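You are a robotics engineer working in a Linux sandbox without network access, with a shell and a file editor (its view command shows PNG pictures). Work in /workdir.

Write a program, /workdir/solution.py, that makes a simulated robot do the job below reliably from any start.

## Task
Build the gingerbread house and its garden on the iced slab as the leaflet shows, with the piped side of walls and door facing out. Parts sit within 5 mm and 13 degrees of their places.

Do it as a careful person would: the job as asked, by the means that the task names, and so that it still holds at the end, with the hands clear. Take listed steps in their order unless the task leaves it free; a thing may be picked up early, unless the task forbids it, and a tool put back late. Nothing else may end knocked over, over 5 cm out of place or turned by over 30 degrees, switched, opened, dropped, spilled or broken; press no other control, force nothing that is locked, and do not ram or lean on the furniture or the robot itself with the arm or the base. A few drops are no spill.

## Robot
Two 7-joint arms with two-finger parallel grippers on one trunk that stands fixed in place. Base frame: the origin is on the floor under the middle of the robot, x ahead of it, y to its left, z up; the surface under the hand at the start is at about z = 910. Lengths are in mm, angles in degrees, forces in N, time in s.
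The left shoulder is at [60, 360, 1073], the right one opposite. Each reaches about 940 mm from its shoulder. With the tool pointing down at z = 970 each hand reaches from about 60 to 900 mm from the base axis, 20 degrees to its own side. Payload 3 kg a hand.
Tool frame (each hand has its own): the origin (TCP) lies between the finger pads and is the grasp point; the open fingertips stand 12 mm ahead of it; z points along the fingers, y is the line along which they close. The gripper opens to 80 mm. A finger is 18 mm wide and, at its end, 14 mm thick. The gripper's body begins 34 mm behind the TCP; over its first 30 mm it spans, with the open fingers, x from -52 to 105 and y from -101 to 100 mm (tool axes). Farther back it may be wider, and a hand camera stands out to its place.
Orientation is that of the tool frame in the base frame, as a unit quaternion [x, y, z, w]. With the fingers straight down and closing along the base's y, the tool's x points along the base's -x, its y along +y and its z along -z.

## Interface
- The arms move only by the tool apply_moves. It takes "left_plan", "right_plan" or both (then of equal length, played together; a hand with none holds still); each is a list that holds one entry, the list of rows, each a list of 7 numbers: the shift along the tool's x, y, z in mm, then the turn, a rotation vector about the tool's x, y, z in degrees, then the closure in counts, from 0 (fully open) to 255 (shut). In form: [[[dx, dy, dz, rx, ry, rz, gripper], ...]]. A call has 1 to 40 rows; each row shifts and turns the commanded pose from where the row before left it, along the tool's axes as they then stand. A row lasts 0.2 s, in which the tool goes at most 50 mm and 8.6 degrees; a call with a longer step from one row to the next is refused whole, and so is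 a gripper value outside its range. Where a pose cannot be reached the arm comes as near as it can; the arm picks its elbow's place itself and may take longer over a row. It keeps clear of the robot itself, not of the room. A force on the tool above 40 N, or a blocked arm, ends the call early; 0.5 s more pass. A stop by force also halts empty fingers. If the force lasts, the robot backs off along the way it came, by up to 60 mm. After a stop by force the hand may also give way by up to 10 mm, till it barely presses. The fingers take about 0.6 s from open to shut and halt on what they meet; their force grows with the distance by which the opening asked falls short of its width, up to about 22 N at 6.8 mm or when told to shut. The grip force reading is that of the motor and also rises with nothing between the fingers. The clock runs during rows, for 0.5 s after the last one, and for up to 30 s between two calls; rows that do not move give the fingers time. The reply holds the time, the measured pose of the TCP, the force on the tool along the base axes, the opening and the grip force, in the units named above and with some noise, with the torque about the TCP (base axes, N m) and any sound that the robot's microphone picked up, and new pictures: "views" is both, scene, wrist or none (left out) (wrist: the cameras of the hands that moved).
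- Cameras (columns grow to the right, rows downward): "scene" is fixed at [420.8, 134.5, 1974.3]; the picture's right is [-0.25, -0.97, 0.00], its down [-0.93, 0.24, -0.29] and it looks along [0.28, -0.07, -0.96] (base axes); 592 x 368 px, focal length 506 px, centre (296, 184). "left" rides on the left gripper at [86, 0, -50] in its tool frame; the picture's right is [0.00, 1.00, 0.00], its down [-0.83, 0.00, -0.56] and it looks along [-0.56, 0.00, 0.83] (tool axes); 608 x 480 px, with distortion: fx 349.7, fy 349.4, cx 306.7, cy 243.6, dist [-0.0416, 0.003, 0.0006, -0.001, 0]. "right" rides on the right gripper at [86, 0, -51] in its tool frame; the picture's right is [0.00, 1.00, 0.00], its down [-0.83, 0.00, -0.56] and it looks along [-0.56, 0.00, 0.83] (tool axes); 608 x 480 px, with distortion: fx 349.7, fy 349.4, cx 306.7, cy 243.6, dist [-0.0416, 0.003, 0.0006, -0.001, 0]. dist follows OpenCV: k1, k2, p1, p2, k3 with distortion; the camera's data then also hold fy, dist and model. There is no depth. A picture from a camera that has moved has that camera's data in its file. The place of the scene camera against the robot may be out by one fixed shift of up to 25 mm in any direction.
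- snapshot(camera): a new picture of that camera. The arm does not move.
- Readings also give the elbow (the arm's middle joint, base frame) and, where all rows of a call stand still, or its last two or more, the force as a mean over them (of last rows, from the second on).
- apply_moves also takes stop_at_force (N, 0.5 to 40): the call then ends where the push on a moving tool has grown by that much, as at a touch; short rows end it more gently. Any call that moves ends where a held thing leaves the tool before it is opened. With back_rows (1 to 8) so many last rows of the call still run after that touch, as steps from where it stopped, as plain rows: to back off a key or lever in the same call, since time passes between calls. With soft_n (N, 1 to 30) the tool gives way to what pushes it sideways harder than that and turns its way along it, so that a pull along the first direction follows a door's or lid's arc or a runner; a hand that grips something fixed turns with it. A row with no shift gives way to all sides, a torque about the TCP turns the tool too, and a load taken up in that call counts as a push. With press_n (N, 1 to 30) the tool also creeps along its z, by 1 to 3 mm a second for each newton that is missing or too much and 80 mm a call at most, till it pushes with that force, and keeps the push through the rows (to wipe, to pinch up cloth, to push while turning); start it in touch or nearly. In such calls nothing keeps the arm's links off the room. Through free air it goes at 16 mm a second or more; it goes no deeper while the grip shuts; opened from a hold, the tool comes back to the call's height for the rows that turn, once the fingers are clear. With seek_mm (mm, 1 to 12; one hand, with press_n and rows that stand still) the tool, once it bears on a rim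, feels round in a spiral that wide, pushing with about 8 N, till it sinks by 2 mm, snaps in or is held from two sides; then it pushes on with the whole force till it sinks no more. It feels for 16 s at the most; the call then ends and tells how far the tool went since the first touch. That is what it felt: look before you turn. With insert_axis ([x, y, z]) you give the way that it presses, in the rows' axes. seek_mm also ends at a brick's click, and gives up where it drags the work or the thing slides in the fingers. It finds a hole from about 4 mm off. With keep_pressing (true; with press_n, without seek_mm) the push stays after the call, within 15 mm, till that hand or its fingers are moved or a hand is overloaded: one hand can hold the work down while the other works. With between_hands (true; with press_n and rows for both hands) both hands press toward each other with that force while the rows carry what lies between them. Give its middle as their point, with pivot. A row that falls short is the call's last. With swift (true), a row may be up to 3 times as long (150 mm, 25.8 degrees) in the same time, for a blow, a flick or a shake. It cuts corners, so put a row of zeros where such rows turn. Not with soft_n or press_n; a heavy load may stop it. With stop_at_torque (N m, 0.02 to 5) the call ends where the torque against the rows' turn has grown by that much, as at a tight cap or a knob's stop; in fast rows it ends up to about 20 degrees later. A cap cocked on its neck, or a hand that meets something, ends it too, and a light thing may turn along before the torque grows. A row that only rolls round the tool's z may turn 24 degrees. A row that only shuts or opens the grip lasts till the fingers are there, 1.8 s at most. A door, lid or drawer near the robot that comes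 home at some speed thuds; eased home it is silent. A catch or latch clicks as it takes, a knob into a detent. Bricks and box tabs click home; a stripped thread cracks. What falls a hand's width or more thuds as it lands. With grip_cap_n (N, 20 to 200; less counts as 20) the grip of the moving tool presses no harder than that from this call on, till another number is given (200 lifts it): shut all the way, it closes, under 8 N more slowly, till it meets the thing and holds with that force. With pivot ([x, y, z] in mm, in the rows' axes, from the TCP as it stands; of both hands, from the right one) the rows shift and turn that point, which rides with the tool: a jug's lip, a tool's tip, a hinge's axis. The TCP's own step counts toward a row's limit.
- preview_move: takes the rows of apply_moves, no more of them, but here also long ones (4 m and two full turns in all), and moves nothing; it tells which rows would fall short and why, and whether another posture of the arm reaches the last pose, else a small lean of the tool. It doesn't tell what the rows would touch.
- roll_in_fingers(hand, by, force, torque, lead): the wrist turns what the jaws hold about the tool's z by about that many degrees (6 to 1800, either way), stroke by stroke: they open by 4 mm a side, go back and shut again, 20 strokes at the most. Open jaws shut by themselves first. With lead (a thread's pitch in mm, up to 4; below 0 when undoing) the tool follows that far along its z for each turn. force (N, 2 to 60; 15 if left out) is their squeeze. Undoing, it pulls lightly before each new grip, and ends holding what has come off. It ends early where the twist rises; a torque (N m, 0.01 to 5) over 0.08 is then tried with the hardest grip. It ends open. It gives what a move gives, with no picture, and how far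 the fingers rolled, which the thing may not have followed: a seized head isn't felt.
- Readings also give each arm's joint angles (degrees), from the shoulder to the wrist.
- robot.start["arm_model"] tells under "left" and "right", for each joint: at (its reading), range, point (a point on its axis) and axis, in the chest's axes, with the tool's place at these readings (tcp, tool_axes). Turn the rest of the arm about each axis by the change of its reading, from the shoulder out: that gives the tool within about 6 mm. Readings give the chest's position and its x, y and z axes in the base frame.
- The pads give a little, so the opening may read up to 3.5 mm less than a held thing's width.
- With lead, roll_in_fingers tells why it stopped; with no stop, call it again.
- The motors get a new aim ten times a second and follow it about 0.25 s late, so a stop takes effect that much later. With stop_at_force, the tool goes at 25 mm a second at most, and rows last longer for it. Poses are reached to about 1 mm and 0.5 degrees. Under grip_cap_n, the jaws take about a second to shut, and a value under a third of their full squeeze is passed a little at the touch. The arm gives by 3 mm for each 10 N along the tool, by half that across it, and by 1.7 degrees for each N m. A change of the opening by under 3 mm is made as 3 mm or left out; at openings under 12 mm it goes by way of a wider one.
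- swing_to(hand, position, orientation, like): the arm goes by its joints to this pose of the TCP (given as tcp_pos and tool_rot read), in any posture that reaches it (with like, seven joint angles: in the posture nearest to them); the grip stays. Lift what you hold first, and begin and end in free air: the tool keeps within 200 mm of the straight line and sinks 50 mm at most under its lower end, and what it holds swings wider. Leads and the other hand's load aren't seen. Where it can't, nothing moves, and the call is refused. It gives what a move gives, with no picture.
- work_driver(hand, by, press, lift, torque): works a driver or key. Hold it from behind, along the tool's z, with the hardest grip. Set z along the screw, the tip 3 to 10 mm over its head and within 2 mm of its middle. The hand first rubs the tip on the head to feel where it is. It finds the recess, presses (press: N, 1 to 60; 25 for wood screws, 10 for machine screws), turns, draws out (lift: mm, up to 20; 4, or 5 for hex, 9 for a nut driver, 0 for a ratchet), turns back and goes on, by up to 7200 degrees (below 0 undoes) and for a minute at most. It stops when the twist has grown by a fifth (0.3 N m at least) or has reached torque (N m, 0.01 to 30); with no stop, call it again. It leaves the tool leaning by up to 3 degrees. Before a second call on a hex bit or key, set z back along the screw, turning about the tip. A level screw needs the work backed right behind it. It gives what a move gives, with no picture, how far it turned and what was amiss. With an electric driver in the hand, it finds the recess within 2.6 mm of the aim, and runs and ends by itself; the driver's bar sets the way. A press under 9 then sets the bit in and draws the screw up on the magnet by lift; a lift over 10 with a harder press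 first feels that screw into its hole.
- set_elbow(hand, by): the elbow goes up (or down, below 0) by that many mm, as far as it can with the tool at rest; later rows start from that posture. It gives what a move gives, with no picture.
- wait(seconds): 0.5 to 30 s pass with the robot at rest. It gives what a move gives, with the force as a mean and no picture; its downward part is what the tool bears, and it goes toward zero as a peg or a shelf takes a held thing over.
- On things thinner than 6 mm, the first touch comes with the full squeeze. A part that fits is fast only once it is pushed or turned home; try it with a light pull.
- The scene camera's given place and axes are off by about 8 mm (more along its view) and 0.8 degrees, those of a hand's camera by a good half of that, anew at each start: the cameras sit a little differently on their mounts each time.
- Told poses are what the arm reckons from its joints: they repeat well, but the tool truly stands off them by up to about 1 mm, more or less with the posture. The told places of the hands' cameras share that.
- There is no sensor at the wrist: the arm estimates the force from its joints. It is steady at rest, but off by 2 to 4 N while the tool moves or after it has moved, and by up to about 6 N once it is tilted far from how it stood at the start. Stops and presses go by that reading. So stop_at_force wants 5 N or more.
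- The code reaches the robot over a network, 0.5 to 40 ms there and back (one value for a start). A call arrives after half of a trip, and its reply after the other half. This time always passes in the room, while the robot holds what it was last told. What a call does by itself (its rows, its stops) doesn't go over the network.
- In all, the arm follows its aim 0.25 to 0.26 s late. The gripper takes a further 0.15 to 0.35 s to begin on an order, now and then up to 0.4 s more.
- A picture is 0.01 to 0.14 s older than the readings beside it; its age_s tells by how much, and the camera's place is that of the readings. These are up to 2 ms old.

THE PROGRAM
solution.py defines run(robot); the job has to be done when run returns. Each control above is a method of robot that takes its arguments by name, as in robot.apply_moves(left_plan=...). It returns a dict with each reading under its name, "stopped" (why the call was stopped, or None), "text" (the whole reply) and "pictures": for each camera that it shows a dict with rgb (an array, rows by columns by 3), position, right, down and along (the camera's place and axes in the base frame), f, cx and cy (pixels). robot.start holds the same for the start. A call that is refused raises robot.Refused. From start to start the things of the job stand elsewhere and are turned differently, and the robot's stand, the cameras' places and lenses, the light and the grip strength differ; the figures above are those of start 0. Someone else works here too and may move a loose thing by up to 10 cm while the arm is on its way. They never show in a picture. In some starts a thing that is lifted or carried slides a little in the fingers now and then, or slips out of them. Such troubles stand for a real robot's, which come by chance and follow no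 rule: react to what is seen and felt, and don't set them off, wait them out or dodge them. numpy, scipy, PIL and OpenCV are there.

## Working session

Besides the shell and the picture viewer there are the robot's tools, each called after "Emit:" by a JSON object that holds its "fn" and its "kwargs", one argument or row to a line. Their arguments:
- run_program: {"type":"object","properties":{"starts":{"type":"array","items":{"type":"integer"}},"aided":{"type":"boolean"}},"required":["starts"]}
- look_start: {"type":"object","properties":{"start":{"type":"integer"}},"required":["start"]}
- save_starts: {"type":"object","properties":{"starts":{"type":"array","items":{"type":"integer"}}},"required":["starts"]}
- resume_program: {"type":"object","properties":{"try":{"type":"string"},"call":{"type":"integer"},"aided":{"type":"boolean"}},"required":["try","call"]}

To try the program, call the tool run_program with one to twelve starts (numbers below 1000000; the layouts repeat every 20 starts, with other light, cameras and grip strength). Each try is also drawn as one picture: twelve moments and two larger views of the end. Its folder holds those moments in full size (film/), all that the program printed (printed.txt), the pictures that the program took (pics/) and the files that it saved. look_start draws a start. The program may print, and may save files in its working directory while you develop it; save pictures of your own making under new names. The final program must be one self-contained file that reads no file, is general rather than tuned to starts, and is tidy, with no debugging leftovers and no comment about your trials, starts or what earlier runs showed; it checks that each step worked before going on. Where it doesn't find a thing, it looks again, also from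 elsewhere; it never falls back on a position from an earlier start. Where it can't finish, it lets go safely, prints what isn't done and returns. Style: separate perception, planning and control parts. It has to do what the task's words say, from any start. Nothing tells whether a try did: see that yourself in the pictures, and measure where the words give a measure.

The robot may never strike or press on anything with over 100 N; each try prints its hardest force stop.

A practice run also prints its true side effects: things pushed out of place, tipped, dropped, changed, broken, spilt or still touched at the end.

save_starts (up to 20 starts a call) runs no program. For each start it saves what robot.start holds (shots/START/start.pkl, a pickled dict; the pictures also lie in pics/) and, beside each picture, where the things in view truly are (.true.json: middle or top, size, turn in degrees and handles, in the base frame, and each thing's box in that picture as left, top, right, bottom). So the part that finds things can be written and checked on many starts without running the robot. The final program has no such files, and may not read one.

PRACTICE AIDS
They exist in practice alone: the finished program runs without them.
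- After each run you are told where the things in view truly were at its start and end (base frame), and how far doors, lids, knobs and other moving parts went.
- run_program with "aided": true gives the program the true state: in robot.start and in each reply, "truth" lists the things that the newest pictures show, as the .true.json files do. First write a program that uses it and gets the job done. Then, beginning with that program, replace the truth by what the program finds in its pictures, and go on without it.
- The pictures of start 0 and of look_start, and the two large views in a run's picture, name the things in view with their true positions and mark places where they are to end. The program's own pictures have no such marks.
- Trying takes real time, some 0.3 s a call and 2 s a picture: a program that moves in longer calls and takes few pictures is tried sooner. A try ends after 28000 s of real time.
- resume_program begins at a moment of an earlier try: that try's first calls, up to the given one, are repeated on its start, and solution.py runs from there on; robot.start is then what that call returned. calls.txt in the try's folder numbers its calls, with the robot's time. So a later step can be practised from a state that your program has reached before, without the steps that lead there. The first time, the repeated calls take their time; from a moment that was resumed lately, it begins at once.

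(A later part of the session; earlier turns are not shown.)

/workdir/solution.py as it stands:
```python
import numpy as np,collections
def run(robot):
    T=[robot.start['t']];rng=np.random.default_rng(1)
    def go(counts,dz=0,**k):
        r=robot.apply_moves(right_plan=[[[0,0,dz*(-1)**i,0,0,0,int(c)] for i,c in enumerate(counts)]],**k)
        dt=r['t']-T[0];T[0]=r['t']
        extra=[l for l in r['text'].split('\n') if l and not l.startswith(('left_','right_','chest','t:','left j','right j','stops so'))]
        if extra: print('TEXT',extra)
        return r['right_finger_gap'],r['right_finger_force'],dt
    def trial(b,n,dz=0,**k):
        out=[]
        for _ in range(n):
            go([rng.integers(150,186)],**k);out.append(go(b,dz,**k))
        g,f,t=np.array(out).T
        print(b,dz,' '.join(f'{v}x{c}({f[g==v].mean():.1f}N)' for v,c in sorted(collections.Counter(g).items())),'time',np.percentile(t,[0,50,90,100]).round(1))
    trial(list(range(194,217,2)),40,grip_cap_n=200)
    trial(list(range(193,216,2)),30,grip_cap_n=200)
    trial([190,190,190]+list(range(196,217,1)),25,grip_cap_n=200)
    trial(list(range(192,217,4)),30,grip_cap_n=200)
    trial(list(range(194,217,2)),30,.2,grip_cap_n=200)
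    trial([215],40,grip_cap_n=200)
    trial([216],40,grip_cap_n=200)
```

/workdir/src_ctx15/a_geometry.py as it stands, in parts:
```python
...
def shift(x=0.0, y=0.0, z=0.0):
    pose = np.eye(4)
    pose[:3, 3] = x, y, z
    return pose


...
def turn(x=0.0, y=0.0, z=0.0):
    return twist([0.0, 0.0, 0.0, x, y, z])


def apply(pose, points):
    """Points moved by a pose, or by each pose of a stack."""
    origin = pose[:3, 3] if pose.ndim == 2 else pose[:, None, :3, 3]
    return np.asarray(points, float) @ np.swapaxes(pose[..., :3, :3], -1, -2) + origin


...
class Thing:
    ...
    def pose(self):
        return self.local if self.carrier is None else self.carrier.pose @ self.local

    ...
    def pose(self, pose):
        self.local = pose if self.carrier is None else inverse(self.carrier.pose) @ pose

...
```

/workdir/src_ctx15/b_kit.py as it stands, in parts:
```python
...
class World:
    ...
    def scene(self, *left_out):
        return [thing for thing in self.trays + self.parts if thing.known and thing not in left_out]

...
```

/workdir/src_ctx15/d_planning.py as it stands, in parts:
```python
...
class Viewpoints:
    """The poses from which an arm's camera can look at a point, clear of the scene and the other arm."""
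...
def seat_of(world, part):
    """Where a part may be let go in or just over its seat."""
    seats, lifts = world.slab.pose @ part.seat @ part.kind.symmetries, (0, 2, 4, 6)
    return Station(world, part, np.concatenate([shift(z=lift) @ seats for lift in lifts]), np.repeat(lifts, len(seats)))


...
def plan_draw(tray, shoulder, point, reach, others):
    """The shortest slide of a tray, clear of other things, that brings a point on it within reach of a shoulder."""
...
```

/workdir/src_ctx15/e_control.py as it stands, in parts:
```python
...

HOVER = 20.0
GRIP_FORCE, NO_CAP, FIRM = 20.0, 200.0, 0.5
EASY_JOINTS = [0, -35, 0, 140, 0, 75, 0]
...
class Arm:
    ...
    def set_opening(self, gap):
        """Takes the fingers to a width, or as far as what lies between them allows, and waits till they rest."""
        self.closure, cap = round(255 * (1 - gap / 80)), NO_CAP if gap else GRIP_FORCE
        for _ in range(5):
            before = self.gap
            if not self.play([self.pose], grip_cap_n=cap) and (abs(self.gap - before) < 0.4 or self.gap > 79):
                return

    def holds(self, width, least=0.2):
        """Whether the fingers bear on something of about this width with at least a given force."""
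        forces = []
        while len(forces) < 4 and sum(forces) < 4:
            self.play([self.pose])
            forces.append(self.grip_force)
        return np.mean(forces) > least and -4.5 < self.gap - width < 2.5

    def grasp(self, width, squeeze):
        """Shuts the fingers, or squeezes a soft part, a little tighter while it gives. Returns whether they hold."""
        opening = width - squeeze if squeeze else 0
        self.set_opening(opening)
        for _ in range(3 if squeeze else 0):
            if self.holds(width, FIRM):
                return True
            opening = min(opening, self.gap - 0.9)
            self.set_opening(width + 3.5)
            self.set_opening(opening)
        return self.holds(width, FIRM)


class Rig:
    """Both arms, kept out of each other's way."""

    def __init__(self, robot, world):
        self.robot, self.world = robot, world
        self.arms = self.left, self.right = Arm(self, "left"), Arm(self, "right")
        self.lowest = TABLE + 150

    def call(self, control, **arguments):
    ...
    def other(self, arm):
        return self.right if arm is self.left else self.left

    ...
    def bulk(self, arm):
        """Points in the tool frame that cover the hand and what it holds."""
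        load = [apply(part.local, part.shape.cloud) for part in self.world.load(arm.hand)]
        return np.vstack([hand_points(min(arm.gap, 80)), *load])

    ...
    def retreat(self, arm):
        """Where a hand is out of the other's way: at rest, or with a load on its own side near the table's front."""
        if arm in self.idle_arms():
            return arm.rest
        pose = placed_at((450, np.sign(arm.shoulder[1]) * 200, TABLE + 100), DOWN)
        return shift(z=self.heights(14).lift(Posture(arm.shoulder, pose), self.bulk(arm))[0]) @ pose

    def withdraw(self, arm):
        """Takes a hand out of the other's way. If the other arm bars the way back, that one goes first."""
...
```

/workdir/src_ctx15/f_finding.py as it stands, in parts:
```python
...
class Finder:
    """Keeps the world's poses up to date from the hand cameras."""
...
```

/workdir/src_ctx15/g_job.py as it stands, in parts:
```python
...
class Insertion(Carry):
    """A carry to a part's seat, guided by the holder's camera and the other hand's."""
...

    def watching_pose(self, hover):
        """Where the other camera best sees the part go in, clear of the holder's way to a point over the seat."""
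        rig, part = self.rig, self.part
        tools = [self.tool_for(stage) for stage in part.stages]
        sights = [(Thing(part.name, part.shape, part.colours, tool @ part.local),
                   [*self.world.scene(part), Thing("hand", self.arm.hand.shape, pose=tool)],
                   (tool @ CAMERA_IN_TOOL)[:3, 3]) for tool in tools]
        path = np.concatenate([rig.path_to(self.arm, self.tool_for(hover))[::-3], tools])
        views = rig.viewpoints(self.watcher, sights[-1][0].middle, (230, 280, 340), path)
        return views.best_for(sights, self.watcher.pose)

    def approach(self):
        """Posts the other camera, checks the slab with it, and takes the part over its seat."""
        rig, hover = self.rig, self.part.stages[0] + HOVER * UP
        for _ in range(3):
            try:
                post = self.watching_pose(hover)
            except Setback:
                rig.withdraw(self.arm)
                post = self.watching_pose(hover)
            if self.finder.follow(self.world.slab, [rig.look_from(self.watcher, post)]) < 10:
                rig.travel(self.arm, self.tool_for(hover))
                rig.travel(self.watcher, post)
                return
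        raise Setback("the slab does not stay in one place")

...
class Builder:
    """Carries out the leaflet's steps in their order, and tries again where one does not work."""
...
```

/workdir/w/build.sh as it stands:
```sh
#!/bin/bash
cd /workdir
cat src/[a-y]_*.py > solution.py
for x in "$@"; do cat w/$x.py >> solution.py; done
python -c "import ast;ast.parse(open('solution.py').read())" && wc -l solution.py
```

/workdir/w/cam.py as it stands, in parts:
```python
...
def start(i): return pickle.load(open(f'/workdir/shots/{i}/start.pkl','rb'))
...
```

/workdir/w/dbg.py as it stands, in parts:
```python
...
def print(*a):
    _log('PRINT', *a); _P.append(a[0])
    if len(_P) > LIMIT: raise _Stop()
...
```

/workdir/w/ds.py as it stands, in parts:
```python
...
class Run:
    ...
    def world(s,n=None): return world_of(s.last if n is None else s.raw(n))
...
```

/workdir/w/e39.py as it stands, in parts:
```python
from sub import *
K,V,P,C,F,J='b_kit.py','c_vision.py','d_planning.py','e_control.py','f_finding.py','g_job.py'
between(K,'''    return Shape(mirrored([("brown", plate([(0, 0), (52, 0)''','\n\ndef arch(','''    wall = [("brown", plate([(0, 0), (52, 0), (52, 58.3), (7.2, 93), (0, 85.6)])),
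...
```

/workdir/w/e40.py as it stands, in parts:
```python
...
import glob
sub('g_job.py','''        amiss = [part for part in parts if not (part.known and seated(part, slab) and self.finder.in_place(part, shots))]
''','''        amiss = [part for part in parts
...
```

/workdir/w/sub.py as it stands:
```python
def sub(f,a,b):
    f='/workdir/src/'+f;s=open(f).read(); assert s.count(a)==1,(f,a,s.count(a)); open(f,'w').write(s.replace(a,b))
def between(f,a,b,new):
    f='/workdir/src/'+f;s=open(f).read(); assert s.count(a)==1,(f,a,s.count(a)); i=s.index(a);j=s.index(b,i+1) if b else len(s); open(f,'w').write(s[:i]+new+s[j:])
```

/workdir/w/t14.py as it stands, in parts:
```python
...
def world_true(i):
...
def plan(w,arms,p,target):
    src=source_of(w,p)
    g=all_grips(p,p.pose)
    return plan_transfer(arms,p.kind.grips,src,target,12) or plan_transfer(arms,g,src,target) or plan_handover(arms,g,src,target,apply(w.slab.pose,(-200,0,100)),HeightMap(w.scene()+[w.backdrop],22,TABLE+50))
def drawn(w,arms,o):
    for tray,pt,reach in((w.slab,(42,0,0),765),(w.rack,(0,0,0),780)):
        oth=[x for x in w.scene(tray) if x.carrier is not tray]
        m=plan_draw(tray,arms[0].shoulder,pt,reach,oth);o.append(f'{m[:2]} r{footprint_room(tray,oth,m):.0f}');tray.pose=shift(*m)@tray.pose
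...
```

```bash
cd /workdir && cat w/t14.py w/sub.py && cat w/fake.py | head -60
```

```text
"offline planning over layouts"
from lib import *
from cam import start,truth
class A: pass
def world_true(i):
    w=World();T={t['name']:t for t in truth(i)}
    def P(n,sh): t=T[n];return shift(*t['centre'])@turn(z=t['yaw']+90)@shift(*-sh.middle)
    w.slab.pose=P('iced cake slab',SLAB);w.backdrop.pose=w.slab.pose
    w.rack.pose=P('plain gable wall',PLAIN_GABLE);w.board.pose=P('gingerbread chimney',CHIMNEY)
    for p in w.parts:
        if p.home is not None: p.carrier,p.local=p.tray,p.home
    t=T['wafer roll'];w.parts[8].pose=shift(*t['centre'])@turn(z=t['yaw']+90)@turn(y=90)@shift(z=-56)
    for k,p in enumerate(w.parts[11:14]): p.carrier=w.board;p.local=shift(-70,30+55*k)
    arms=[]
    for s in('left','right'):
        a=A();a.side=s;st=start(i);a.shoulder=np.add(st["chest position"],st["arm_model"][s]["point"][0]);arms.append(a)
    return w,arms
def show(pl): return 'NONE' if pl is None else pl[0].arm.side[0]+('H' if len(pl)>2 else '')+f'{pl[0].grip.cost+pl[0].cost+pl[-1].cost:.1f}'
def plan(w,arms,p,target):
    src=source_of(w,p)
    g=all_grips(p,p.pose)
    return plan_transfer(arms,p.kind.grips,src,target,12) or plan_transfer(arms,g,src,target) or plan_handover(arms,g,src,target,apply(w.slab.pose,(-200,0,100)),HeightMap(w.scene()+[w.backdrop],22,TABLE+50))
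def drawn(w,arms,o):
    for tray,pt,reach in((w.slab,(42,0,0),765),(w.rack,(0,0,0),780)):
        oth=[x for x in w.scene(tray) if x.carrier is not tray]
        m=plan_draw(tray,arms[0].shoulder,pt,reach,oth);o.append(f'{m[:2]} r{footprint_room(tray,oth,m):.0f}');tray.pose=shift(*m)@tray.pose
if __name__=='__main__':
  for i in map(int,sys.argv[1:]):
    w,arms=world_true(i);t=time.time();o=[]
    wf=w.parts[8]
    c=apply(inverse(w.slab.pose)@wf.pose,wf.shape.corners)[:,:2]
    if ((c>[-330,-170])&(c<[120,170])).all(1).any():
        tr=plan(w,arms,wf,parking_for(arms,w,wf,wf.kind.rests[0],False));o.append('park '+show(tr))
        if tr: wf.pose=tr[-1].part
    drawn(w,arms,o)
    for p in w.parts:
        tr=plan(w,arms,p,seat_of(w,p));o.append(show(tr));p.carrier=w.slab;p.local=p.seat
    print(i,*o,f'{time.time()-t:.0f}s',flush=True)
def sub(f,a,b):
    f='/workdir/src/'+f;s=open(f).read(); assert s.count(a)==1,(f,a,s.count(a)); open(f,'w').write(s.replace(a,b))
def between(f,a,b,new):
    f='/workdir/src/'+f;s=open(f).read(); assert s.count(a)==1,(f,a,s.count(a)); i=s.index(a);j=s.index(b,i+1) if b else len(s); open(f,'w').write(s[:i]+new+s[j:])
"kinematic stand-in that returns the start pictures; only to shake out errors"
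import sys,pickle,numpy as np,os
sys.path.insert(0,'/workdir');os.makedirs('/tmp/fk',exist_ok=True);os.chdir('/tmp/fk')
import solution as S
from scipy.spatial.transform import Rotation as R
class F:
    class Refused(Exception): pass
    def __init__(s,i):
        s.start=pickle.load(open(f'/workdir/shots/{i}/start.pkl','rb'));s.st=dict(s.start);s.P={}
        for n in('left','right'):
            p=S.shift(*s.st[n+'_tcp_pos']);p[:3,:3]=R.from_quat(s.st[n+'_tool_rot']).as_matrix();s.P[n]=p
    def apply_moves(s,**k):
        for n in('left','right'):
            for r in k.get(n+'_plan',[[]])[0]:
                assert np.linalg.norm(r[:3])<=50 and np.linalg.norm(r[3:6])<=8.6,r
                s.P[n]=s.P[n]@S.twist(np.array(r[:6]));s.st[n+'_finger_gap']=80*(1-r[6]/255)
            s.st[n+'_tcp_pos']=s.P[n][:3,3];s.st[n+'_tool_rot']=R.from_matrix(s.P[n][:3,:3]).as_quat()
            if n+'_plan' in k: print('   move',n,len(k[n+'_plan'][0]),s.P[n][:3,3].round(),s.P[n][:3,2])
        s.st['text']='';return s.st
    def snapshot(s,camera): return s.start
S.EdgeMatch.matched=property(lambda s:s.expected)
S.run(F(int(sys.argv[1])))
```

```bash
cd /workdir && cat > w/t54.py <<'E'
"offline: plan every part and count the watcher's viewpoints"
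from t14 import *
class R:
    class Refused(Exception): pass
    def __init__(s,i): s.start=start(i)
_vi=Viewpoints.__init__
CNT=[]
def vi(s,*a,**k): _vi(s,*a,**k);CNT.append(len(s.poses))
Viewpoints.__init__=vi
Viewpoints.best_for=lambda s,sights,start:s.poses[np.argmin(s.costs)]
def job(i,jitter=None,only=None):
    w,_=world_true(i);rig=Rig(R(i),w);rig.lowest=TABLE+50;f=Finder(rig);arms=rig.arms;o=[]
    wf=w.parts[8];wf.carrier=w.board;wf.local=shift(-70,150,6.5)@turn(x=90)
    drawn(w,arms,[])
    if jitter is not None: w.slab.pose=shift(*jitter[:2])@w.slab.pose@turn(z=jitter[2])
    for p in w.parts:
        if p.name=='right fence': w.slab.pose=shift(*.85*(w.backdrop.pose-w.slab.pose)[:3,3])@w.slab.pose;drawn2=plan_draw(w.slab,arms[0].shoulder,(-149,0,0),765,[x for x in w.scene(w.slab) if x.carrier is not w.slab]);w.slab.pose=shift(*drawn2)@w.slab.pose
        if not only or only in p.name:
            tr=plan(w,arms,p,seat_of(w,p))
            if tr:
                ins=Insertion(f,p,tr);a=ins.arm=tr[-1].arm;ins.grip=tr[-1].grip
                rig.other(a).hand.pose=rig.other(a).rest
                p.carrier,p.local=a.hand,inverse(ins.grip.pose)
                a.hand.pose=shift(z=20)@tr[0].tool if len(tr)==2 else rig.retreat(a)
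                CNT.clear()
                for k in range(2):
                    try: ins.watching_pose(p.stages[0]+20*UP);break
                    except Setback: a.hand.pose=rig.retreat(a)
                o.append(a.side[0]+'H'*(len(tr)>2)+'/'.join(map(str,CNT)))
            else: o.append('NONE')
        p.carrier=w.slab;p.local=p.seat
    return o,w
if __name__=='__main__':
    for i in map(int,sys.argv[1:]):
        t=time.time();o,w=job(i);print(i,*o,f'{time.time()-t:.0f}s',flush=True)
E
cd w && (OMP_NUM_THREADS=1 python3 t54.py 0 1 2 3 4 5 6 7 8 9 > o1.txt 2>&1 & OMP_NUM_THREADS=1 python3 t54.py 10 11 12 13 14 15 16 17 18 19 > o2.txt 2>&1; wait; cat o1.txt o2.txt)
```

```text
0 l48 l68 l32 l31 r33 l49 r133 r27 r37 l105 l25 r39 r98 r67 l31 l59 r86 r92 21s
1 l71 l92 l32 l39 r37 l80 r124 r0/0 r50 l89 l41 r40 r92 r71 l29 l70 r81 r81 21s
2 l70 l89 l30 l37 r37 l80 r82 r3 r44 l217 l40 r40 r91 r69 l30 l63 r80 r75 20s
3 l65 l85 l28 l32 r39 l74 r128 r3 r40 l80 l40 r41 r93 r71 l30 l60 r92 r86 20s
4 l50 l72 l28 l29 r34 l55 r122 r4 r40 l73 l28 r38 r90 r67 l29 l56 r85 r82 20s
5 l48 l69 l27 l28 r35 l51 r134 r18 r39 l71 l25 r37 r101 r68 l30 l58 r88 r91 20s
6 l51 l70 l29 l29 r37 l55 r116 r11 r39 l102 l25 r39 r94 r66 l26 l52 r87 r77 19s
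7 l50 l72 l27 l28 r35 l57 r122 r16 r38 l107 l27 r36 r100 r66 l33 l59 r88 r90 20s
8 l48 l68 l26 l28 r34 l51 r132 r15 r38 l102 l25 r39 r91 r68 l28 l55 r89 r87 19s
9 l54 l74 l28 l29 r38 l60 r120 l0/145 r37 l71 l29 r41 r92 r67 l30 l56 r92 r89 19s
10 l57 l76 l29 l30 r40 l62 r125 r4 r42 l112 l31 r39 r103 r67 l23 l45 r81 r67 20s
11 l38 l60 l17 l28 r34 l37 r87 l0/54 l0/25 l51 l20 r41 r96 r79 l29 l48 l0/67 r88 21s
12 l63 l82 l28 l30 r38 l71 r71 r4 r41 l121 l37 r38 r93 r70 l27 l53 r85 r75 19s
13 l40 l62 l18 l25 r27 l38 r126 l0/76 r28 l79 l20 r39 r91 r69 l27 l41 r85 r81 19s
14 l51 l71 l28 l29 r37 l58 r120 r13 r37 l70 l28 r37 r93 r67 l27 l54 r92 r83 19s
15 l65 l85 l28 l32 r39 l74 r70 r4 r41 l123 l39 r41 r93 r70 l24 l51 r77 r67 19s
16 l47 l66 l19 l26 r28 l44 r133 l0/103 r30 l87 l22 r38 r100 r69 l23 l42 r83 r76 20s
17 l79 l73 l28 l29 r35 l56 r122 r4 r39 l73 l28 r38 r90 r68 l29 l57 r86 r87 19s
18 l44 l66 l18 l26 r28 l41 r135 l0/117 r30 l55 l21 r40 r92 r69 l30 l53 l0/71 r87 20s
19 l71 l92 l32 l40 r36 l80 r76 r3 r50 l147 l43 r40 r92 r71 l31 l72 r86 r88 20s
```

```bash
cd /workdir/w && cat > e41.py <<'E'
from sub import *
sub('g_job.py','def watching_pose(self, hover):','def watching_pose(self, hover, distances):')
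sub('g_job.py','sights[-1][0].middle, (230, 280, 340), path)','sights[-1][0].middle, distances, path)')
sub('g_job.py','''                post = self.watching_pose(hover)
            except Setback:
                rig.withdraw(self.arm)
                post = self.watching_pose(hover)
''','''                post = self.watching_pose(hover, (230, 280, 340))
            except Setback:
                rig.withdraw(self.arm)
                post = self.watching_pose(hover, range(230, 531, 50))
''')
between('e_control.py','    def grasp(self, width, squeeze):','class Rig:','''    def grasp(self, width, squeeze):
        """Shuts the fingers on a part. Returns whether they hold it.

        On a soft part they first only close in, which lines it up, and then squeeze it a little tighter each time.
        """
        self.set_opening(width + 0.6 if squeeze else 0)
        for extra in (-0.3, 0, 0.3, 0.6) if squeeze else ():
            self.set_opening(width + 4.5)
            self.set_opening(width - squeeze - extra)
            if self.holds(width, FIRM):
                return True
        return not squeeze and self.holds(width, FIRM)


''')
sub('e_control.py','''        """Points in the tool frame that cover the hand and what it holds."""
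        load = [apply(part.local, part.shape.cloud) for part in self.world.load(arm.hand)]
''','''        """Points in the tool frame that cover the hand and what it holds, even if that slides down in the fingers."""
        load = [apply(slide @ part.local, part.shape.cloud) for part in self.world.load(arm.hand)
                for slide in (shift(), shift(z=SAG), shift(*-SAG * arm.pose[2, :3]))]
''')
sub('e_control.py','HOVER = 20.0\n','HOVER, SAG = 20.0, 22.0\n')
E
python3 e41.py && sed -i 's/try: ins.watching_pose(p.stages\[0\]+20\*UP);break/try: ins.watching_pose(p.stages[0]+20*UP,range(230,531,50) if k else (230,280,340));break/' t54.py && cat > t55.py <<'E'
from t54 import *
rng=np.random.default_rng(int(sys.argv[1]))
for i in map(int,sys.argv[2:]):
    out=[]
    for k in range(6):
        j=np.r_[rng.uniform(-25,25,2),rng.uniform(-6,6)] if k else None
        out+=job(i,j,'left roof')[0]
    print(i,*out,flush=True)
E
(OMP_NUM_THREADS=1 python3 t55.py 1 1 2 3 4 10 > o1.txt 2>&1 & OMP_NUM_THREADS=1 python3 t55.py 2 12 15 17 19 9 > o2.txt 2>&1; wait; cat o1.txt o2.txt)
```

```text
1 r0/166 r3 r0/144 r0/153 r0/175 r0/168
2 r3 r3 r0/156 r0/163 r3 r0/157
3 r3 r3 r6 r3 r4 r3
4 r4 r4 r7 r4 r4 r9
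10 r4 r4 r5 r6 r1 r1
12 r4 r3 r3 r1 r2 r3
15 r4 r4 r3 r4 r3 r2
17 r4 r6 r5 r4 r11 r2
19 r3 r4 r0/158 r4 r4 r3
9 l0/403 r4 r2 r4 r4 l0/377
```

```bash
cd /workdir && cat w/mc.py; ls w/drops; for f in runs/0[1-4]*/printed.txt runs/0[1-4]*/log.txt; do grep -H -E "Setback \((lowering|set in)[^)]*\): the (left|right) hand has lost|it slipped out" $f; done | sed 's/.*runs\///; s/\/[a-z]*.txt:.*Setback/ /' | awk '{print $1,$3,$4,$5,$6,$7,$8}' | sort -u | cut -c1-70 | head -70
```

```text
"mc.py gen seed n : drops with MuJoCo -> drops/*.pkl ;  mc.py plan files : the recovery logic on them"
from t14 import *
import mujoco,os
def physics(w,part,vel=(0,0,0),spin=(0,0,0),T=2.5,push=None):
    assets=[];bodies=[]
    def geoms(t,pose):
        out=''
        for c,k in itertools.compress(t.shape.pieces,t.shape.solid):
            if c=='dark' or np.linalg.norm(apply(t.pose,k).mean(0)-part.middle)>420: continue
            n=f'm{len(assets)}';assets.append(f'<mesh name="{n}" vertex="{" ".join(f"{x/1000:.6f}" for x in apply(pose,k).ravel())}"/>')
            out+=f'<geom type="mesh" mesh="{n}"/>'
        return out
    static=''.join(geoms(t,t.pose) for t in w.scene(part))
    if push:
        tool,move=push;fg=''
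        for c,k in hand_shape(0).pieces[:4]:
            n=f'm{len(assets)}';assets.append(f'<mesh name="{n}" vertex="{" ".join(f"{x/1000:.6f}" for x in apply(tool,k).ravel())}"/>');fg+=f'<geom type="mesh" mesh="{n}"/>'
        static+=f'<body mocap="true">{fg}</body>'
    q=Rotation.from_matrix(part.pose[:3,:3]).as_quat()[[3,0,1,2]]
    xml=f'''<mujoco><option timestep="0.0005" cone="elliptic" integrator="implicitfast"/><default><geom friction="0.6 0.002 0.0003" condim="6" solref="0.004 0.7" density="900"/></default>
    <worldbody><geom type="plane" size="3 3 1" pos="0 0 0.91"/>{static}<body pos="{' '.join(map(str,part.pose[:3,3]/1000))}" quat="{' '.join(map(str,q))}"><freejoint/>{geoms(part,np.eye(4))}</body></worldbody><asset>{''.join(assets)}</asset></mujoco>'''
    m=mujoco.MjModel.from_xml_string(xml);d=mujoco.MjData(m);d.qvel[:3]=np.array(vel)/1000;d.qvel[3:]=spin
    if push:
        n=int(np.linalg.norm(move)/.04)
        for k in range(n): d.mocap_pos[0]=move*k/n/1000;mujoco.mj_step(m,d)
        for k in range(500): d.mocap_pos[0]=(move-unit(move)*min(k/25,4)+UP*max(k-100,0)*.3)/1000;mujoco.mj_step(m,d,2)
    for k in range(int(T/.05)):
        mujoco.mj_step(m,d,100)
        if k>5 and np.abs(d.qvel).max()<.003: break
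    P=shift(*d.qpos[:3]*1000);P[:3,:3]=Rotation.from_quat(d.qpos[[4,5,6,3]]).as_matrix();return P
def dump(w): return {t.name:(t.local,t.carrier.name if t.carrier else None) for t in [w.slab,w.rack,w.board,w.backdrop,*w.parts]}
def undump(d):
    w=World();names={t.name:t for t in [w.slab,w.rack,w.board,w.backdrop,*w.parts]}
    for n,(p,c) in d.items(): names[n].local,names[n].carrier=p,names.get(c)
    return w
def gen(i,n):
    rng=np.random.default_rng(i);w,arms=world_true(i);wf=w.parts[8]
    for p in w.parts[11:14]:
        p.forget()
        for _ in range(500):
            pose=settled(p,shift(rng.uniform(500,880),rng.uniform(-520,-60)+w.slab.middle[1],1000),[w.board])
            if clearance(p,pose,w.scene(p))>2.5 and clearance(p,pose,[t for t in w.scene(p) if t is not w.board])>15 and not in_slabs_way(w,apply(pose,p.shape.corners)) and pose[1,3]>-540: break
        p.pose=pose
    if in_slabs_way(w,apply(wf.pose,wf.shape.corners)):
        wf.pose=shift(z=-1)@plan(w,arms,wf,parking_for(arms,w,wf,wf.kind.rests[0],True))[-1].part
    drawn(w,arms,[])
    for k,p in enumerate(w.parts):
        pl=plan(w,arms,p,seat_of(w,p))
        if pl and len(pl)==2:
            a,b=pl;home=p.carrier,p.local
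            pts=np.vstack([hand_points(a.grip.width),apply(inverse(a.grip.pose),p.shape.cloud)])
            path=route(a.arm.shoulder,shift(z=HOVER)@a.tool,shift(*(p.stages[0]+HOVER*UP))@b.tool,pts,HeightMap(w.scene(p)+[w.backdrop],14,TABLE+50))
            s=np.r_[0,np.cumsum([stride(x,y) for x,y in itertools.pairwise(path)])]
            for j in range(n):
                m=min(np.searchsorted(s,rng.uniform(40,s[-1])),len(path)-2);v=unit((path[m+1]-path[m])[:3,3])*100
                p.carrier=None;p.pose=path[m]@inverse(a.grip.pose);h=p.middle
                p.pose=physics(w,p,v,rng.normal(0,.7,3))
                pickle.dump(dict(i=i,k=k,world=dump(w),start=h),open(f'drops/{i:02d}_{k:02d}_{j}.pkl','wb'))
        elif not pl: print('no plan',i,p.name)
        p.carrier=w.slab;p.local=p.seat
class Mock:
    def __getattr__(s,n): return lambda *a,**k: None
def recover(f,verbose=False):
    d=pickle.load(open(f,'rb'));w=undump(d['world']);p=w.parts[d['k']];o=[];t=time.time()
    arms=[]
    for s in('left','right'):
        a=Mock();a.side=s;a.shoulder=np.array([60,360 if s=='left' else -360,1073.]);a.pose=np.eye(4);a.hand=Thing('hand',hand_shape(80),pose=np.eye(4));arms.append(a)
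    b=Builder.__new__(Builder);b.slab=b.rack=Mock();b.world=w;b.rig=Mock();b.rig.arms=arms;b.rig.heights=lambda m:HeightMap(w.scene()+[w.backdrop],m,TABLE+50);b.rig.world=w
    b.finder=Mock();b.finder.world=w;b.finder.rig=b.rig;last={q:q.pose for q in w.parts}
    def locate(q):
        if not np.allclose(last[q],q.pose) and q.carrier is None:
            o.append(f'({q.name.split()[-1] if q is not p else ""}{(q.middle-apply(last[q],q.shape.middle))[:2].round().astype(int)})')
            q.pose=last[q]=physics(w,q)
        return [1]
    b.finder.locate=locate
    def set_in(s): o.append('in:'+show([s.source,*s.handover,s.target]));s.part.carrier,s.part.local=w.slab,s.part.seat
    def set_down(s,h): o.append('park:'+show([s.source,*s.handover,s.target]));s.part.carrier,s.part.local=None,h.part
    def shove(s,q,shots):
        pl=plan_shove(arms,w,q)
        if not pl: raise Setback('as it lies')
        arm,tool,move,depth=pl;o.append(f'{"DRAG" if depth else "push"}{move[:2].round().astype(int)}');q.put_on(None)
        q.pose=shift(*move)@q.pose if depth else physics(w,q,push=(tool,move))
    def nudge(s,q): o.append('nudge');q.carrier,q.local=w.slab,q.seat
    Builder.shove,Builder.nudge=shove,nudge
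    Carry.pick=Carry.put_back=lambda *a:None;Insertion.set_in=set_in;Carry.set_down=set_down
    where=apply(inverse(w.slab.pose),p.middle).round().astype(int);tilt=angle_between(p.pose[:3,2],UP),angle_between(p.pose[:3,0],UP)
    res='LOOP'
    for _ in range(2):
        try: b.install(p);res='ok';break
        except Setback as e:
            if 'as it lies' in str(e): res='STUCK';break
    print(res,os.path.basename(f)[:-4],p.name,where,f'z{tilt[0]:.0f} x{tilt[1]:.0f}',*o,f'{time.time()-t:.0f}s',flush=True)
if __name__=='__main__':
    if sys.argv[1]=='gen':
        os.makedirs('drops',exist_ok=True)
        for i in sys.argv[3:]: gen(int(i),int(sys.argv[2]))
    else:
        for f in sys.argv[2:]: recover(f if '/' in f else f'drops/{f}.pkl')
00_00_0.pkl
00_00_1.pkl
00_01_0.pkl
00_01_1.pkl
00_02_0.pkl
00_02_1.pkl
00_03_0.pkl
00_03_1.pkl
00_04_0.pkl
00_04_1.pkl
00_05_0.pkl
00_05_1.pkl
00_06_0.pkl
00_06_1.pkl
00_07_0.pkl
00_07_1.pkl
00_08_0.pkl
00_08_1.pkl
00_09_0.pkl
00_09_1.pkl
00_10_0.pkl
00_10_1.pkl
00_11_0.pkl
00_11_1.pkl
00_12_0.pkl
00_12_1.pkl
00_13_0.pkl
00_13_1.pkl
00_14_0.pkl
00_14_1.pkl
00_15_0.pkl
00_15_1.pkl
00_16_0.pkl
00_16_1.pkl
00_17_0.pkl
00_17_1.pkl
01_00_0.pkl
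01_00_1.pkl
01_01_0.pkl
01_01_1.pkl
01_02_0.pkl
01_02_1.pkl
01_03_0.pkl
01_03_1.pkl
01_04_0.pkl
01_04_1.pkl
01_05_0.pkl
01_05_1.pkl
01_06_0.pkl
01_06_1.pkl
01_07_0.pkl
01_07_1.pkl
01_08_0.pkl
01_08_1.pkl
01_09_0.pkl
01_09_1.pkl
01_10_0.pkl
01_10_1.pkl
01_11_0.pkl
01_11_1.pkl
01_12_0.pkl
01_12_1.pkl
01_13_0.pkl
01_13_1.pkl
01_14_0.pkl
01_14_1.pkl
01_15_0.pkl
01_15_1.pkl
01_16_0.pkl
01_16_1.pkl
01_17_0.pkl
01_17_1.pkl
02_00_0.pkl
02_00_1.pkl
02_01_0.pkl
02_01_1.pkl
02_02_0.pkl
02_02_1.pkl
02_03_0.pkl
02_03_1.pkl
02_04_0.pkl
02_04_1.pkl
02_05_0.pkl
02_05_1.pkl
02_06_0.pkl
02_06_1.pkl
02_07_0.pkl
02_07_1.pkl
02_08_0.pkl
02_08_1.pkl
02_09_0.pkl
02_09_1.pkl
02_10_0.pkl
02_10_1.pkl
02_11_0.pkl
02_11_1.pkl
02_12_0.pkl
02_12_1.pkl
02_13_0.pkl
02_13_1.pkl
02_14_0.pkl
02_14_1.pkl
02_15_0.pkl
02_15_1.pkl
02_16_0.pkl
02_16_1.pkl
02_17_0.pkl
02_17_1.pkl
03_00_0.pkl
03_00_1.pkl
03_01_0.pkl
03_01_1.pkl
03_02_0.pkl
03_02_1.pkl
03_03_0.pkl
03_03_1.pkl
03_04_0.pkl
03_04_1.pkl
03_05_0.pkl
03_05_1.pkl
03_06_0.pkl
03_06_1.pkl
03_07_0.pkl
03_07_1.pkl
03_08_0.pkl
03_08_1.pkl
03_09_0.pkl
03_09_1.pkl
03_10_0.pkl
03_10_1.pkl
03_11_0.pkl
03_11_1.pkl
03_12_0.pkl
03_12_1.pkl
03_13_0.pkl
03_13_1.pkl
03_14_0.pkl
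03_14_1.pkl
03_15_0.pkl
03_15_1.pkl
03_16_0.pkl
03_16_1.pkl
03_17_0.pkl
03_17_1.pkl
04_00_0.pkl
04_00_1.pkl
04_01_0.pkl
04_01_1.pkl
04_02_0.pkl
04_02_1.pkl
04_03_0.pkl
04_03_1.pkl
04_04_0.pkl
04_04_1.pkl
04_05_0.pkl
04_05_1.pkl
04_06_0.pkl
04_06_1.pkl
04_07_0.pkl
04_07_1.pkl
04_08_0.pkl
04_08_1.pkl
04_09_0.pkl
04_09_1.pkl
04_10_0.pkl
04_10_1.pkl
04_11_0.pkl
04_11_1.pkl
04_12_0.pkl
04_12_1.pkl
04_13_0.pkl
04_13_1.pkl
04_14_0.pkl
04_14_1.pkl
04_15_0.pkl
04_15_1.pkl
04_16_0.pkl
04_16_1.pkl
04_17_0.pkl
04_17_1.pkl
05_00_0.pkl
05_00_1.pkl
05_01_0.pkl
05_01_1.pkl
05_02_0.pkl
05_02_1.pkl
05_03_0.pkl
05_03_1.pkl
05_04_0.pkl
05_04_1.pkl
05_05_0.pkl
05_05_1.pkl
05_06_0.pkl
05_06_1.pkl
05_07_0.pkl
05_07_1.pkl
05_08_0.pkl
05_08_1.pkl
05_09_0.pkl
05_09_1.pkl
05_10_0.pkl
05_10_1.pkl
05_11_0.pkl
05_11_1.pkl
05_12_0.pkl
05_12_1.pkl
05_13_0.pkl
05_13_1.pkl
05_14_0.pkl
05_14_1.pkl
05_15_0.pkl
05_15_1.pkl
05_16_0.pkl
05_16_1.pkl
05_17_0.pkl
05_17_1.pkl
06_00_0.pkl
06_00_1.pkl
06_01_0.pkl
06_01_1.pkl
06_02_0.pkl
06_02_1.pkl
06_03_0.pkl
06_03_1.pkl
06_04_0.pkl
06_04_1.pkl
06_05_0.pkl
06_05_1.pkl
06_06_0.pkl
06_06_1.pkl
06_07_0.pkl
06_07_1.pkl
06_08_0.pkl
06_08_1.pkl
06_09_0.pkl
06_09_1.pkl
06_10_0.pkl
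06_10_1.pkl
06_11_0.pkl
06_11_1.pkl
06_12_0.pkl
06_12_1.pkl
06_13_0.pkl
06_13_1.pkl
06_14_0.pkl
06_14_1.pkl
06_15_0.pkl
06_15_1.pkl
06_16_0.pkl
06_16_1.pkl
06_17_0.pkl
06_17_1.pkl
07_00_0.pkl
07_00_1.pkl
07_01_0.pkl
07_01_1.pkl
07_02_0.pkl
07_02_1.pkl
07_03_0.pkl
07_03_1.pkl
07_04_0.pkl
07_04_1.pkl
07_05_0.pkl
07_05_1.pkl
07_06_0.pkl
07_06_1.pkl
07_07_0.pkl
07_07_1.pkl
07_08_0.pkl
07_08_1.pkl
07_09_0.pkl
07_09_1.pkl
07_10_0.pkl
07_10_1.pkl
07_11_0.pkl
07_11_1.pkl
07_12_0.pkl
07_12_1.pkl
07_13_0.pkl
07_13_1.pkl
07_14_0.pkl
07_14_1.pkl
07_15_0.pkl
07_15_1.pkl
07_16_0.pkl
07_16_1.pkl
07_17_0.pkl
07_17_1.pkl
08_00_0.pkl
08_00_1.pkl
08_01_0.pkl
08_01_1.pkl
08_02_0.pkl
08_02_1.pkl
08_03_0.pkl
08_03_1.pkl
08_04_0.pkl
08_04_1.pkl
08_05_0.pkl
08_05_1.pkl
08_06_0.pkl
08_06_1.pkl
08_07_0.pkl
08_07_1.pkl
08_08_0.pkl
08_08_1.pkl
08_09_0.pkl
08_09_1.pkl
08_10_0.pkl
08_10_1.pkl
08_11_0.pkl
08_11_1.pkl
08_12_0.pkl
08_12_1.pkl
08_13_0.pkl
08_13_1.pkl
08_14_0.pkl
08_14_1.pkl
08_15_0.pkl
08_15_1.pkl
08_16_0.pkl
08_16_1.pkl
08_17_0.pkl
08_17_1.pkl
09_00_0.pkl
09_00_1.pkl
09_01_0.pkl
09_01_1.pkl
09_02_0.pkl
09_02_1.pkl
09_03_0.pkl
09_03_1.pkl
09_04_0.pkl
09_04_1.pkl
09_05_0.pkl
09_05_1.pkl
09_06_0.pkl
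09_06_1.pkl
09_07_0.pkl
09_07_1.pkl
09_08_0.pkl
09_08_1.pkl
09_09_0.pkl
09_09_1.pkl
09_10_0.pkl
09_10_1.pkl
09_11_0.pkl
09_11_1.pkl
09_12_0.pkl
09_12_1.pkl
09_13_0.pkl
09_13_1.pkl
09_14_0.pkl
09_14_1.pkl
09_15_0.pkl
09_15_1.pkl
09_16_0.pkl
09_16_1.pkl
09_17_0.pkl
09_17_1.pkl
10_00_0.pkl
10_00_1.pkl
10_01_0.pkl
10_01_1.pkl
10_02_0.pkl
10_02_1.pkl
10_03_0.pkl
10_03_1.pkl
10_04_0.pkl
10_04_1.pkl
10_05_0.pkl
10_05_1.pkl
10_06_0.pkl
10_06_1.pkl
10_07_0.pkl
10_07_1.pkl
10_08_0.pkl
10_08_1.pkl
10_09_0.pkl
10_09_1.pkl
10_10_0.pkl
10_10_1.pkl
10_11_0.pkl
10_11_1.pkl
10_12_0.pkl
10_12_1.pkl
10_13_0.pkl
10_13_1.pkl
10_14_0.pkl
10_14_1.pkl
10_15_0.pkl
10_15_1.pkl
10_16_0.pkl
10_16_1.pkl
10_17_0.pkl
10_17_1.pkl
11_00_0.pkl
11_00_1.pkl
11_01_0.pkl
11_01_1.pkl
11_02_0.pkl
11_02_1.pkl
11_03_0.pkl
11_03_1.pkl
11_04_0.pkl
11_04_1.pkl
11_05_0.pkl
11_05_1.pkl
11_06_0.pkl
11_06_1.pkl
11_07_0.pkl
11_07_1.pkl
11_08_0.pkl
11_08_1.pkl
11_09_0.pkl
11_09_1.pkl
11_10_0.pkl
11_10_1.pkl
11_11_0.pkl
11_11_1.pkl
11_12_0.pkl
11_12_1.pkl
11_13_0.pkl
11_13_1.pkl
11_14_0.pkl
11_14_1.pkl
11_15_0.pkl
11_15_1.pkl
11_16_0.pkl
11_16_1.pkl
11_17_0.pkl
11_17_1.pkl
12_00_0.pkl
12_00_1.pkl
12_01_0.pkl
12_01_1.pkl
12_02_0.pkl
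12_02_1.pkl
12_03_0.pkl
12_03_1.pkl
12_04_0.pkl
12_04_1.pkl
12_05_0.pkl
12_05_1.pkl
12_06_0.pkl
12_06_1.pkl
12_07_0.pkl
12_07_1.pkl
12_08_0.pkl
12_08_1.pkl
12_09_0.pkl
12_09_1.pkl
12_10_0.pkl
12_10_1.pkl
12_11_0.pkl
12_11_1.pkl
12_12_0.pkl
12_12_1.pkl
12_13_0.pkl
12_13_1.pkl
12_14_0.pkl
12_14_1.pkl
12_15_0.pkl
12_15_1.pkl
12_16_0.pkl
12_16_1.pkl
12_17_0.pkl
12_17_1.pkl
13_00_0.pkl
13_00_1.pkl
13_01_0.pkl
13_01_1.pkl
13_02_0.pkl
13_02_1.pkl
13_03_0.pkl
13_03_1.pkl
13_04_0.pkl
13_04_1.pkl
13_05_0.pkl
13_05_1.pkl
13_06_0.pkl
13_06_1.pkl
13_07_0.pkl
13_07_1.pkl
13_08_0.pkl
13_08_1.pkl
13_09_0.pkl
13_09_1.pkl
13_10_0.pkl
13_10_1.pkl
13_11_0.pkl
13_11_1.pkl
13_12_0.pkl
13_12_1.pkl
13_13_0.pkl
13_13_1.pkl
13_14_0.pkl
13_14_1.pkl
13_15_0.pkl
13_15_1.pkl
13_16_0.pkl
13_16_1.pkl
13_17_0.pkl
13_17_1.pkl
14_00_0.pkl
14_00_1.pkl
14_01_0.pkl
14_01_1.pkl
14_02_0.pkl
14_02_1.pkl
14_03_0.pkl
14_03_1.pkl
14_04_0.pkl
14_04_1.pkl
14_05_0.pkl
14_05_1.pkl
14_06_0.pkl
14_06_1.pkl
14_07_0.pkl
14_07_1.pkl
14_08_0.pkl
14_08_1.pkl
14_09_0.pkl
14_09_1.pkl
14_10_0.pkl
14_10_1.pkl
14_11_0.pkl
14_11_1.pkl
14_12_0.pkl
14_12_1.pkl
14_13_0.pkl
14_13_1.pkl
14_14_0.pkl
14_14_1.pkl
14_15_0.pkl
14_15_1.pkl
14_16_0.pkl
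14_16_1.pkl
14_17_0.pkl
14_17_1.pkl
15_00_0.pkl
15_00_1.pkl
15_01_0.pkl
15_01_1.pkl
15_02_0.pkl
15_02_1.pkl
15_03_0.pkl
15_03_1.pkl
15_04_0.pkl
15_04_1.pkl
15_05_0.pkl
15_05_1.pkl
15_06_0.pkl
15_06_1.pkl
15_07_0.pkl
15_07_1.pkl
15_08_0.pkl
15_08_1.pkl
15_09_0.pkl
15_09_1.pkl
15_10_0.pkl
15_10_1.pkl
15_11_0.pkl
15_11_1.pkl
15_12_0.pkl
15_12_1.pkl
15_13_0.pkl
15_13_1.pkl
15_14_0.pkl
15_14_1.pkl
15_15_0.pkl
15_15_1.pkl
15_16_0.pkl
15_16_1.pkl
15_17_0.pkl
15_17_1.pkl
16_00_0.pkl
16_00_1.pkl
16_01_0.pkl
16_01_1.pkl
16_02_0.pkl
16_02_1.pkl
16_03_0.pkl
16_03_1.pkl
16_04_0.pkl
16_04_1.pkl
16_05_0.pkl
16_05_1.pkl
16_06_0.pkl
16_06_1.pkl
16_07_0.pkl
16_07_1.pkl
16_08_0.pkl
16_08_1.pkl
16_09_0.pkl
16_09_1.pkl
16_10_0.pkl
16_10_1.pkl
16_11_0.pkl
16_11_1.pkl
16_12_0.pkl
16_12_1.pkl
16_13_0.pkl
16_13_1.pkl
16_14_0.pkl
16_14_1.pkl
16_15_0.pkl
16_15_1.pkl
16_16_0.pkl
16_16_1.pkl
16_17_0.pkl
16_17_1.pkl
17_00_0.pkl
17_00_1.pkl
17_01_0.pkl
17_01_1.pkl
17_02_0.pkl
17_02_1.pkl
17_03_0.pkl
17_03_1.pkl
17_04_0.pkl
17_04_1.pkl
17_05_0.pkl
17_05_1.pkl
17_06_0.pkl
17_06_1.pkl
17_07_0.pkl
17_07_1.pkl
17_08_0.pkl
17_08_1.pkl
17_09_0.pkl
17_09_1.pkl
17_10_0.pkl
17_10_1.pkl
17_11_0.pkl
17_11_1.pkl
17_12_0.pkl
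17_12_1.pkl
17_13_0.pkl
17_13_1.pkl
17_14_0.pkl
17_14_1.pkl
17_15_0.pkl
17_15_1.pkl
17_16_0.pkl
17_16_1.pkl
17_17_0.pkl
17_17_1.pkl
18_00_0.pkl
18_00_1.pkl
18_01_0.pkl
18_01_1.pkl
18_02_0.pkl
18_02_1.pkl
18_03_0.pkl
18_03_1.pkl
18_04_0.pkl
18_04_1.pkl
18_05_0.pkl
18_05_1.pkl
18_06_0.pkl
18_06_1.pkl
18_07_0.pkl
18_07_1.pkl
18_08_0.pkl
18_08_1.pkl
18_09_0.pkl
18_09_1.pkl
18_10_0.pkl
18_10_1.pkl
18_11_0.pkl
18_11_1.pkl
18_12_0.pkl
18_12_1.pkl
18_13_0.pkl
18_13_1.pkl
18_14_0.pkl
18_14_1.pkl
18_15_0.pkl
18_15_1.pkl
18_16_0.pkl
18_16_1.pkl
18_17_0.pkl
18_17_1.pkl
19_00_0.pkl
19_00_1.pkl
19_01_0.pkl
19_01_1.pkl
19_02_0.pkl
19_02_1.pkl
19_03_0.pkl
19_03_1.pkl
19_04_0.pkl
19_04_1.pkl
19_05_0.pkl
19_05_1.pkl
19_06_0.pkl
19_06_1.pkl
19_07_0.pkl
19_07_1.pkl
19_08_0.pkl
19_08_1.pkl
19_09_0.pkl
19_09_1.pkl
19_10_0.pkl
19_10_1.pkl
19_11_0.pkl
19_11_1.pkl
19_12_0.pkl
19_12_1.pkl
19_13_0.pkl
19_13_1.pkl
19_14_0.pkl
19_14_1.pkl
19_15_0.pkl
19_15_1.pkl
19_16_0.pkl
19_16_1.pkl
19_17_0.pkl
19_17_1.pkl
010_start62 in the right side wall): it
015_start60 in the left roof panel): it
015_start60 in the plain gable): it slipped
015_start85 in the plain gable): it slipped
015_start85 in the wafer roll): it slipped
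016_start101 in the left side wall): it
016_start101 in the right side wall): it
018_start107 in the chimney): it slipped out
018_start107 in the door): it slipped out
018_start107 in the left side wall): it
024_start126 in the chimney): it slipped out
027_start123 in the right stick): it slipped
027_start135 in the chimney): it slipped out
035_start130 in the green gumdrop): it slipped
035_start130 in the left stick): it slipped
035_start130 in the right fence): it slipped
035_start130 in the star gable): it slipped
035_start132 in the door): it slipped out
035_start132 in the green tree): it slipped
035_start132 in the red gumdrop): it slipped
035_start132 in the star gable): it slipped
035_start132 in the white tree): it slipped
035_start132 the red gumdrop): the right hand
035_start137 in the door): it slipped out
035_start137 in the left roof panel): it
035_start137 in the right roof panel): it
035_start137 the right roof panel): the right
035_start138 in the green tree): it slipped
035_start138 in the left side wall): it
035_start138 in the plain gable): it slipped
035_start138 in the star gable): it slipped
035_start145 in the door): it slipped out
035_start145 in the right side wall): it
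035_start145 in the right stick): it slipped
035_start145 in the wafer roll): it slipped
036_start150 in the chimney): it slipped out
036_start150 in the green gumdrop): it slipped
036_start150 in the green tree): it slipped
036_start150 in the left roof panel): it
036_start150 in the left stick): it slipped
036_start150 in the right fence): it slipped
036_start150 in the wafer roll): it slipped
036_start151 in the right roof panel): it
036_start151 in the white tree): it slipped
036_start152 in the chimney): it slipped out
036_start152 in the left roof panel): it
036_start152 in the left stick): it slipped
036_start152 in the right fence): it slipped
036_start152 in the wafer roll): it slipped
036_start152 in the white tree): it slipped
036_start152 the left stick): the right hand
036_start153 in the door): it slipped out
036_start153 in the green gumdrop): it slipped
036_start153 in the left fence): it slipped
036_start153 in the left roof panel): it
036_start153 in the left stick): it slipped
036_start153 in the wafer roll): it slipped
036_start153 in the white tree): it slipped
037_start154 in the left fence): it slipped
037_start154 in the wafer roll): it slipped
037_start154 the left fence): the left hand
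037_start162 in the left roof panel): the
039_start205 in the left fence): it slipped
039_start205 the left fence): the left hand
039_start207 in the right fence): it slipped
039_start207 the right fence): the left hand
039_start208 in the left side wall): it
039_start208 the left side wall): the left
```

```bash
cd /workdir && ls runs/040_start209 | grep "^st" | tr '\n' ' '; cat > w/x.py <<'E'
LIMIT,TRIES=5,6
UNTIL='chimney'
RESUME='040_start209/st0222.pkl'
_bi2=Builder.__init__
def _bi3(s,robot): _bi2(s,robot);s.mishap=True
Builder.__init__=_bi3
E
w/build.sh dbg x
```

```text
st0000.pkl st0025.pkl st0031.pkl st0037.pkl st0043.pkl st0049.pkl st0128.pkl st0174.pkl st0222.pkl 2648 solution.py
```

Emit:
{"fn": "resume_program", "kwargs": {
  "try": "039_start209",
  "call": 259,
  "aided": true
}}

```text
start 209: the program ran to its end; ended at 1017 s after 206 calls; force stops 0; side effects: none; picture: runs/045_start209/film.png
truly, at the start (base frame, mm): iced cake slab middle [689.0, 32.0, 919.0], turned -94.0 degrees; plain gable wall middle [812.0, 423.0, 968.0], turned -88.0 degrees; star gable wall middle [767.0, 421.0, 968.0], turned -88.0 degrees; gingerbread side wall middle [722.0, 419.0, 950.0], turned -88.0 degrees; gingerbread roof panel middle [755.0, -191.0, 944.0], turned -87.0 degrees; gingerbread fence middle [632.0, 416.0, 941.0], turned -88.0 degrees; peppermint stick middle [646.0, -191.0, 953.0], turned -87.0 degrees; gingerbread side wall middle [677.0, 418.0, 950.0], turned -88.0 degrees; gingerbread roof panel middle [759.0, -275.0, 944.0], turned -87.0 degrees; gingerbread fence middle [587.0, 415.0, 941.0], turned -88.0 degrees; peppermint stick middle [649.0, -241.0, 953.0], turned -87.0 degrees; wafer roll middle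 [743.0, -372.0, 933.0], turned -169.0 degrees; chocolate door middle [666.0, 282.0, 947.0], turned -88.0 degrees; gingerbread chimney middle [655.0, -371.0, 977.0], turned -87.0 degrees; green tree biscuit middle [816.0, 288.0, 956.0], turned -88.0 degrees; white tree biscuit middle [741.0, 285.0, 961.0], turned -88.0 degrees
truly, at the end (base frame, mm): iced cake slab middle [672.0, 36.0, 919.0], turned -93.0 degrees; plain gable wall middle [758.0, 32.0, 966.0], turned 87.0 degrees; star gable wall middle [583.0, -22.0, 931.0], turned -32.0 degrees; gingerbread side wall middle [719.0, 79.0, 948.0], turned 177.0 degrees; gingerbread roof panel middle [755.0, -191.0, 944.0], turned -87.0 degrees; gingerbread fence middle [632.0, 416.0, 941.0], turned -88.0 degrees; peppermint stick middle [646.0, -191.0, 953.0], turned -87.0 degrees; gingerbread side wall middle [677.0, 417.0, 950.0], turned -88.0 degrees; gingerbread roof panel middle [759.0, -275.0, 944.0], turned -87.0 degrees; gingerbread fence middle [587.0, 415.0, 941.0], turned -88.0 degrees; peppermint stick middle [649.0, -241.0, 953.0], turned -87.0 degrees; wafer roll middle [743.0, -372.0, 933.0], turned -169.0 degrees; chocolate door middle [666.0, 282.0, 947.0], turned -88.0 degrees; gingerbread chimney middle [655.0, -371.0, 977.0], turned -87.0 degrees; green tree biscuit middle [816.0, 288.0, 956.0], turned -88.0 degrees; white tree biscuit middle [741.0, 285.0, 961.0], turned -88.0 degrees
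6 prints; ['Setback (set in the right side wall): no hand can take it as it lies.']
```

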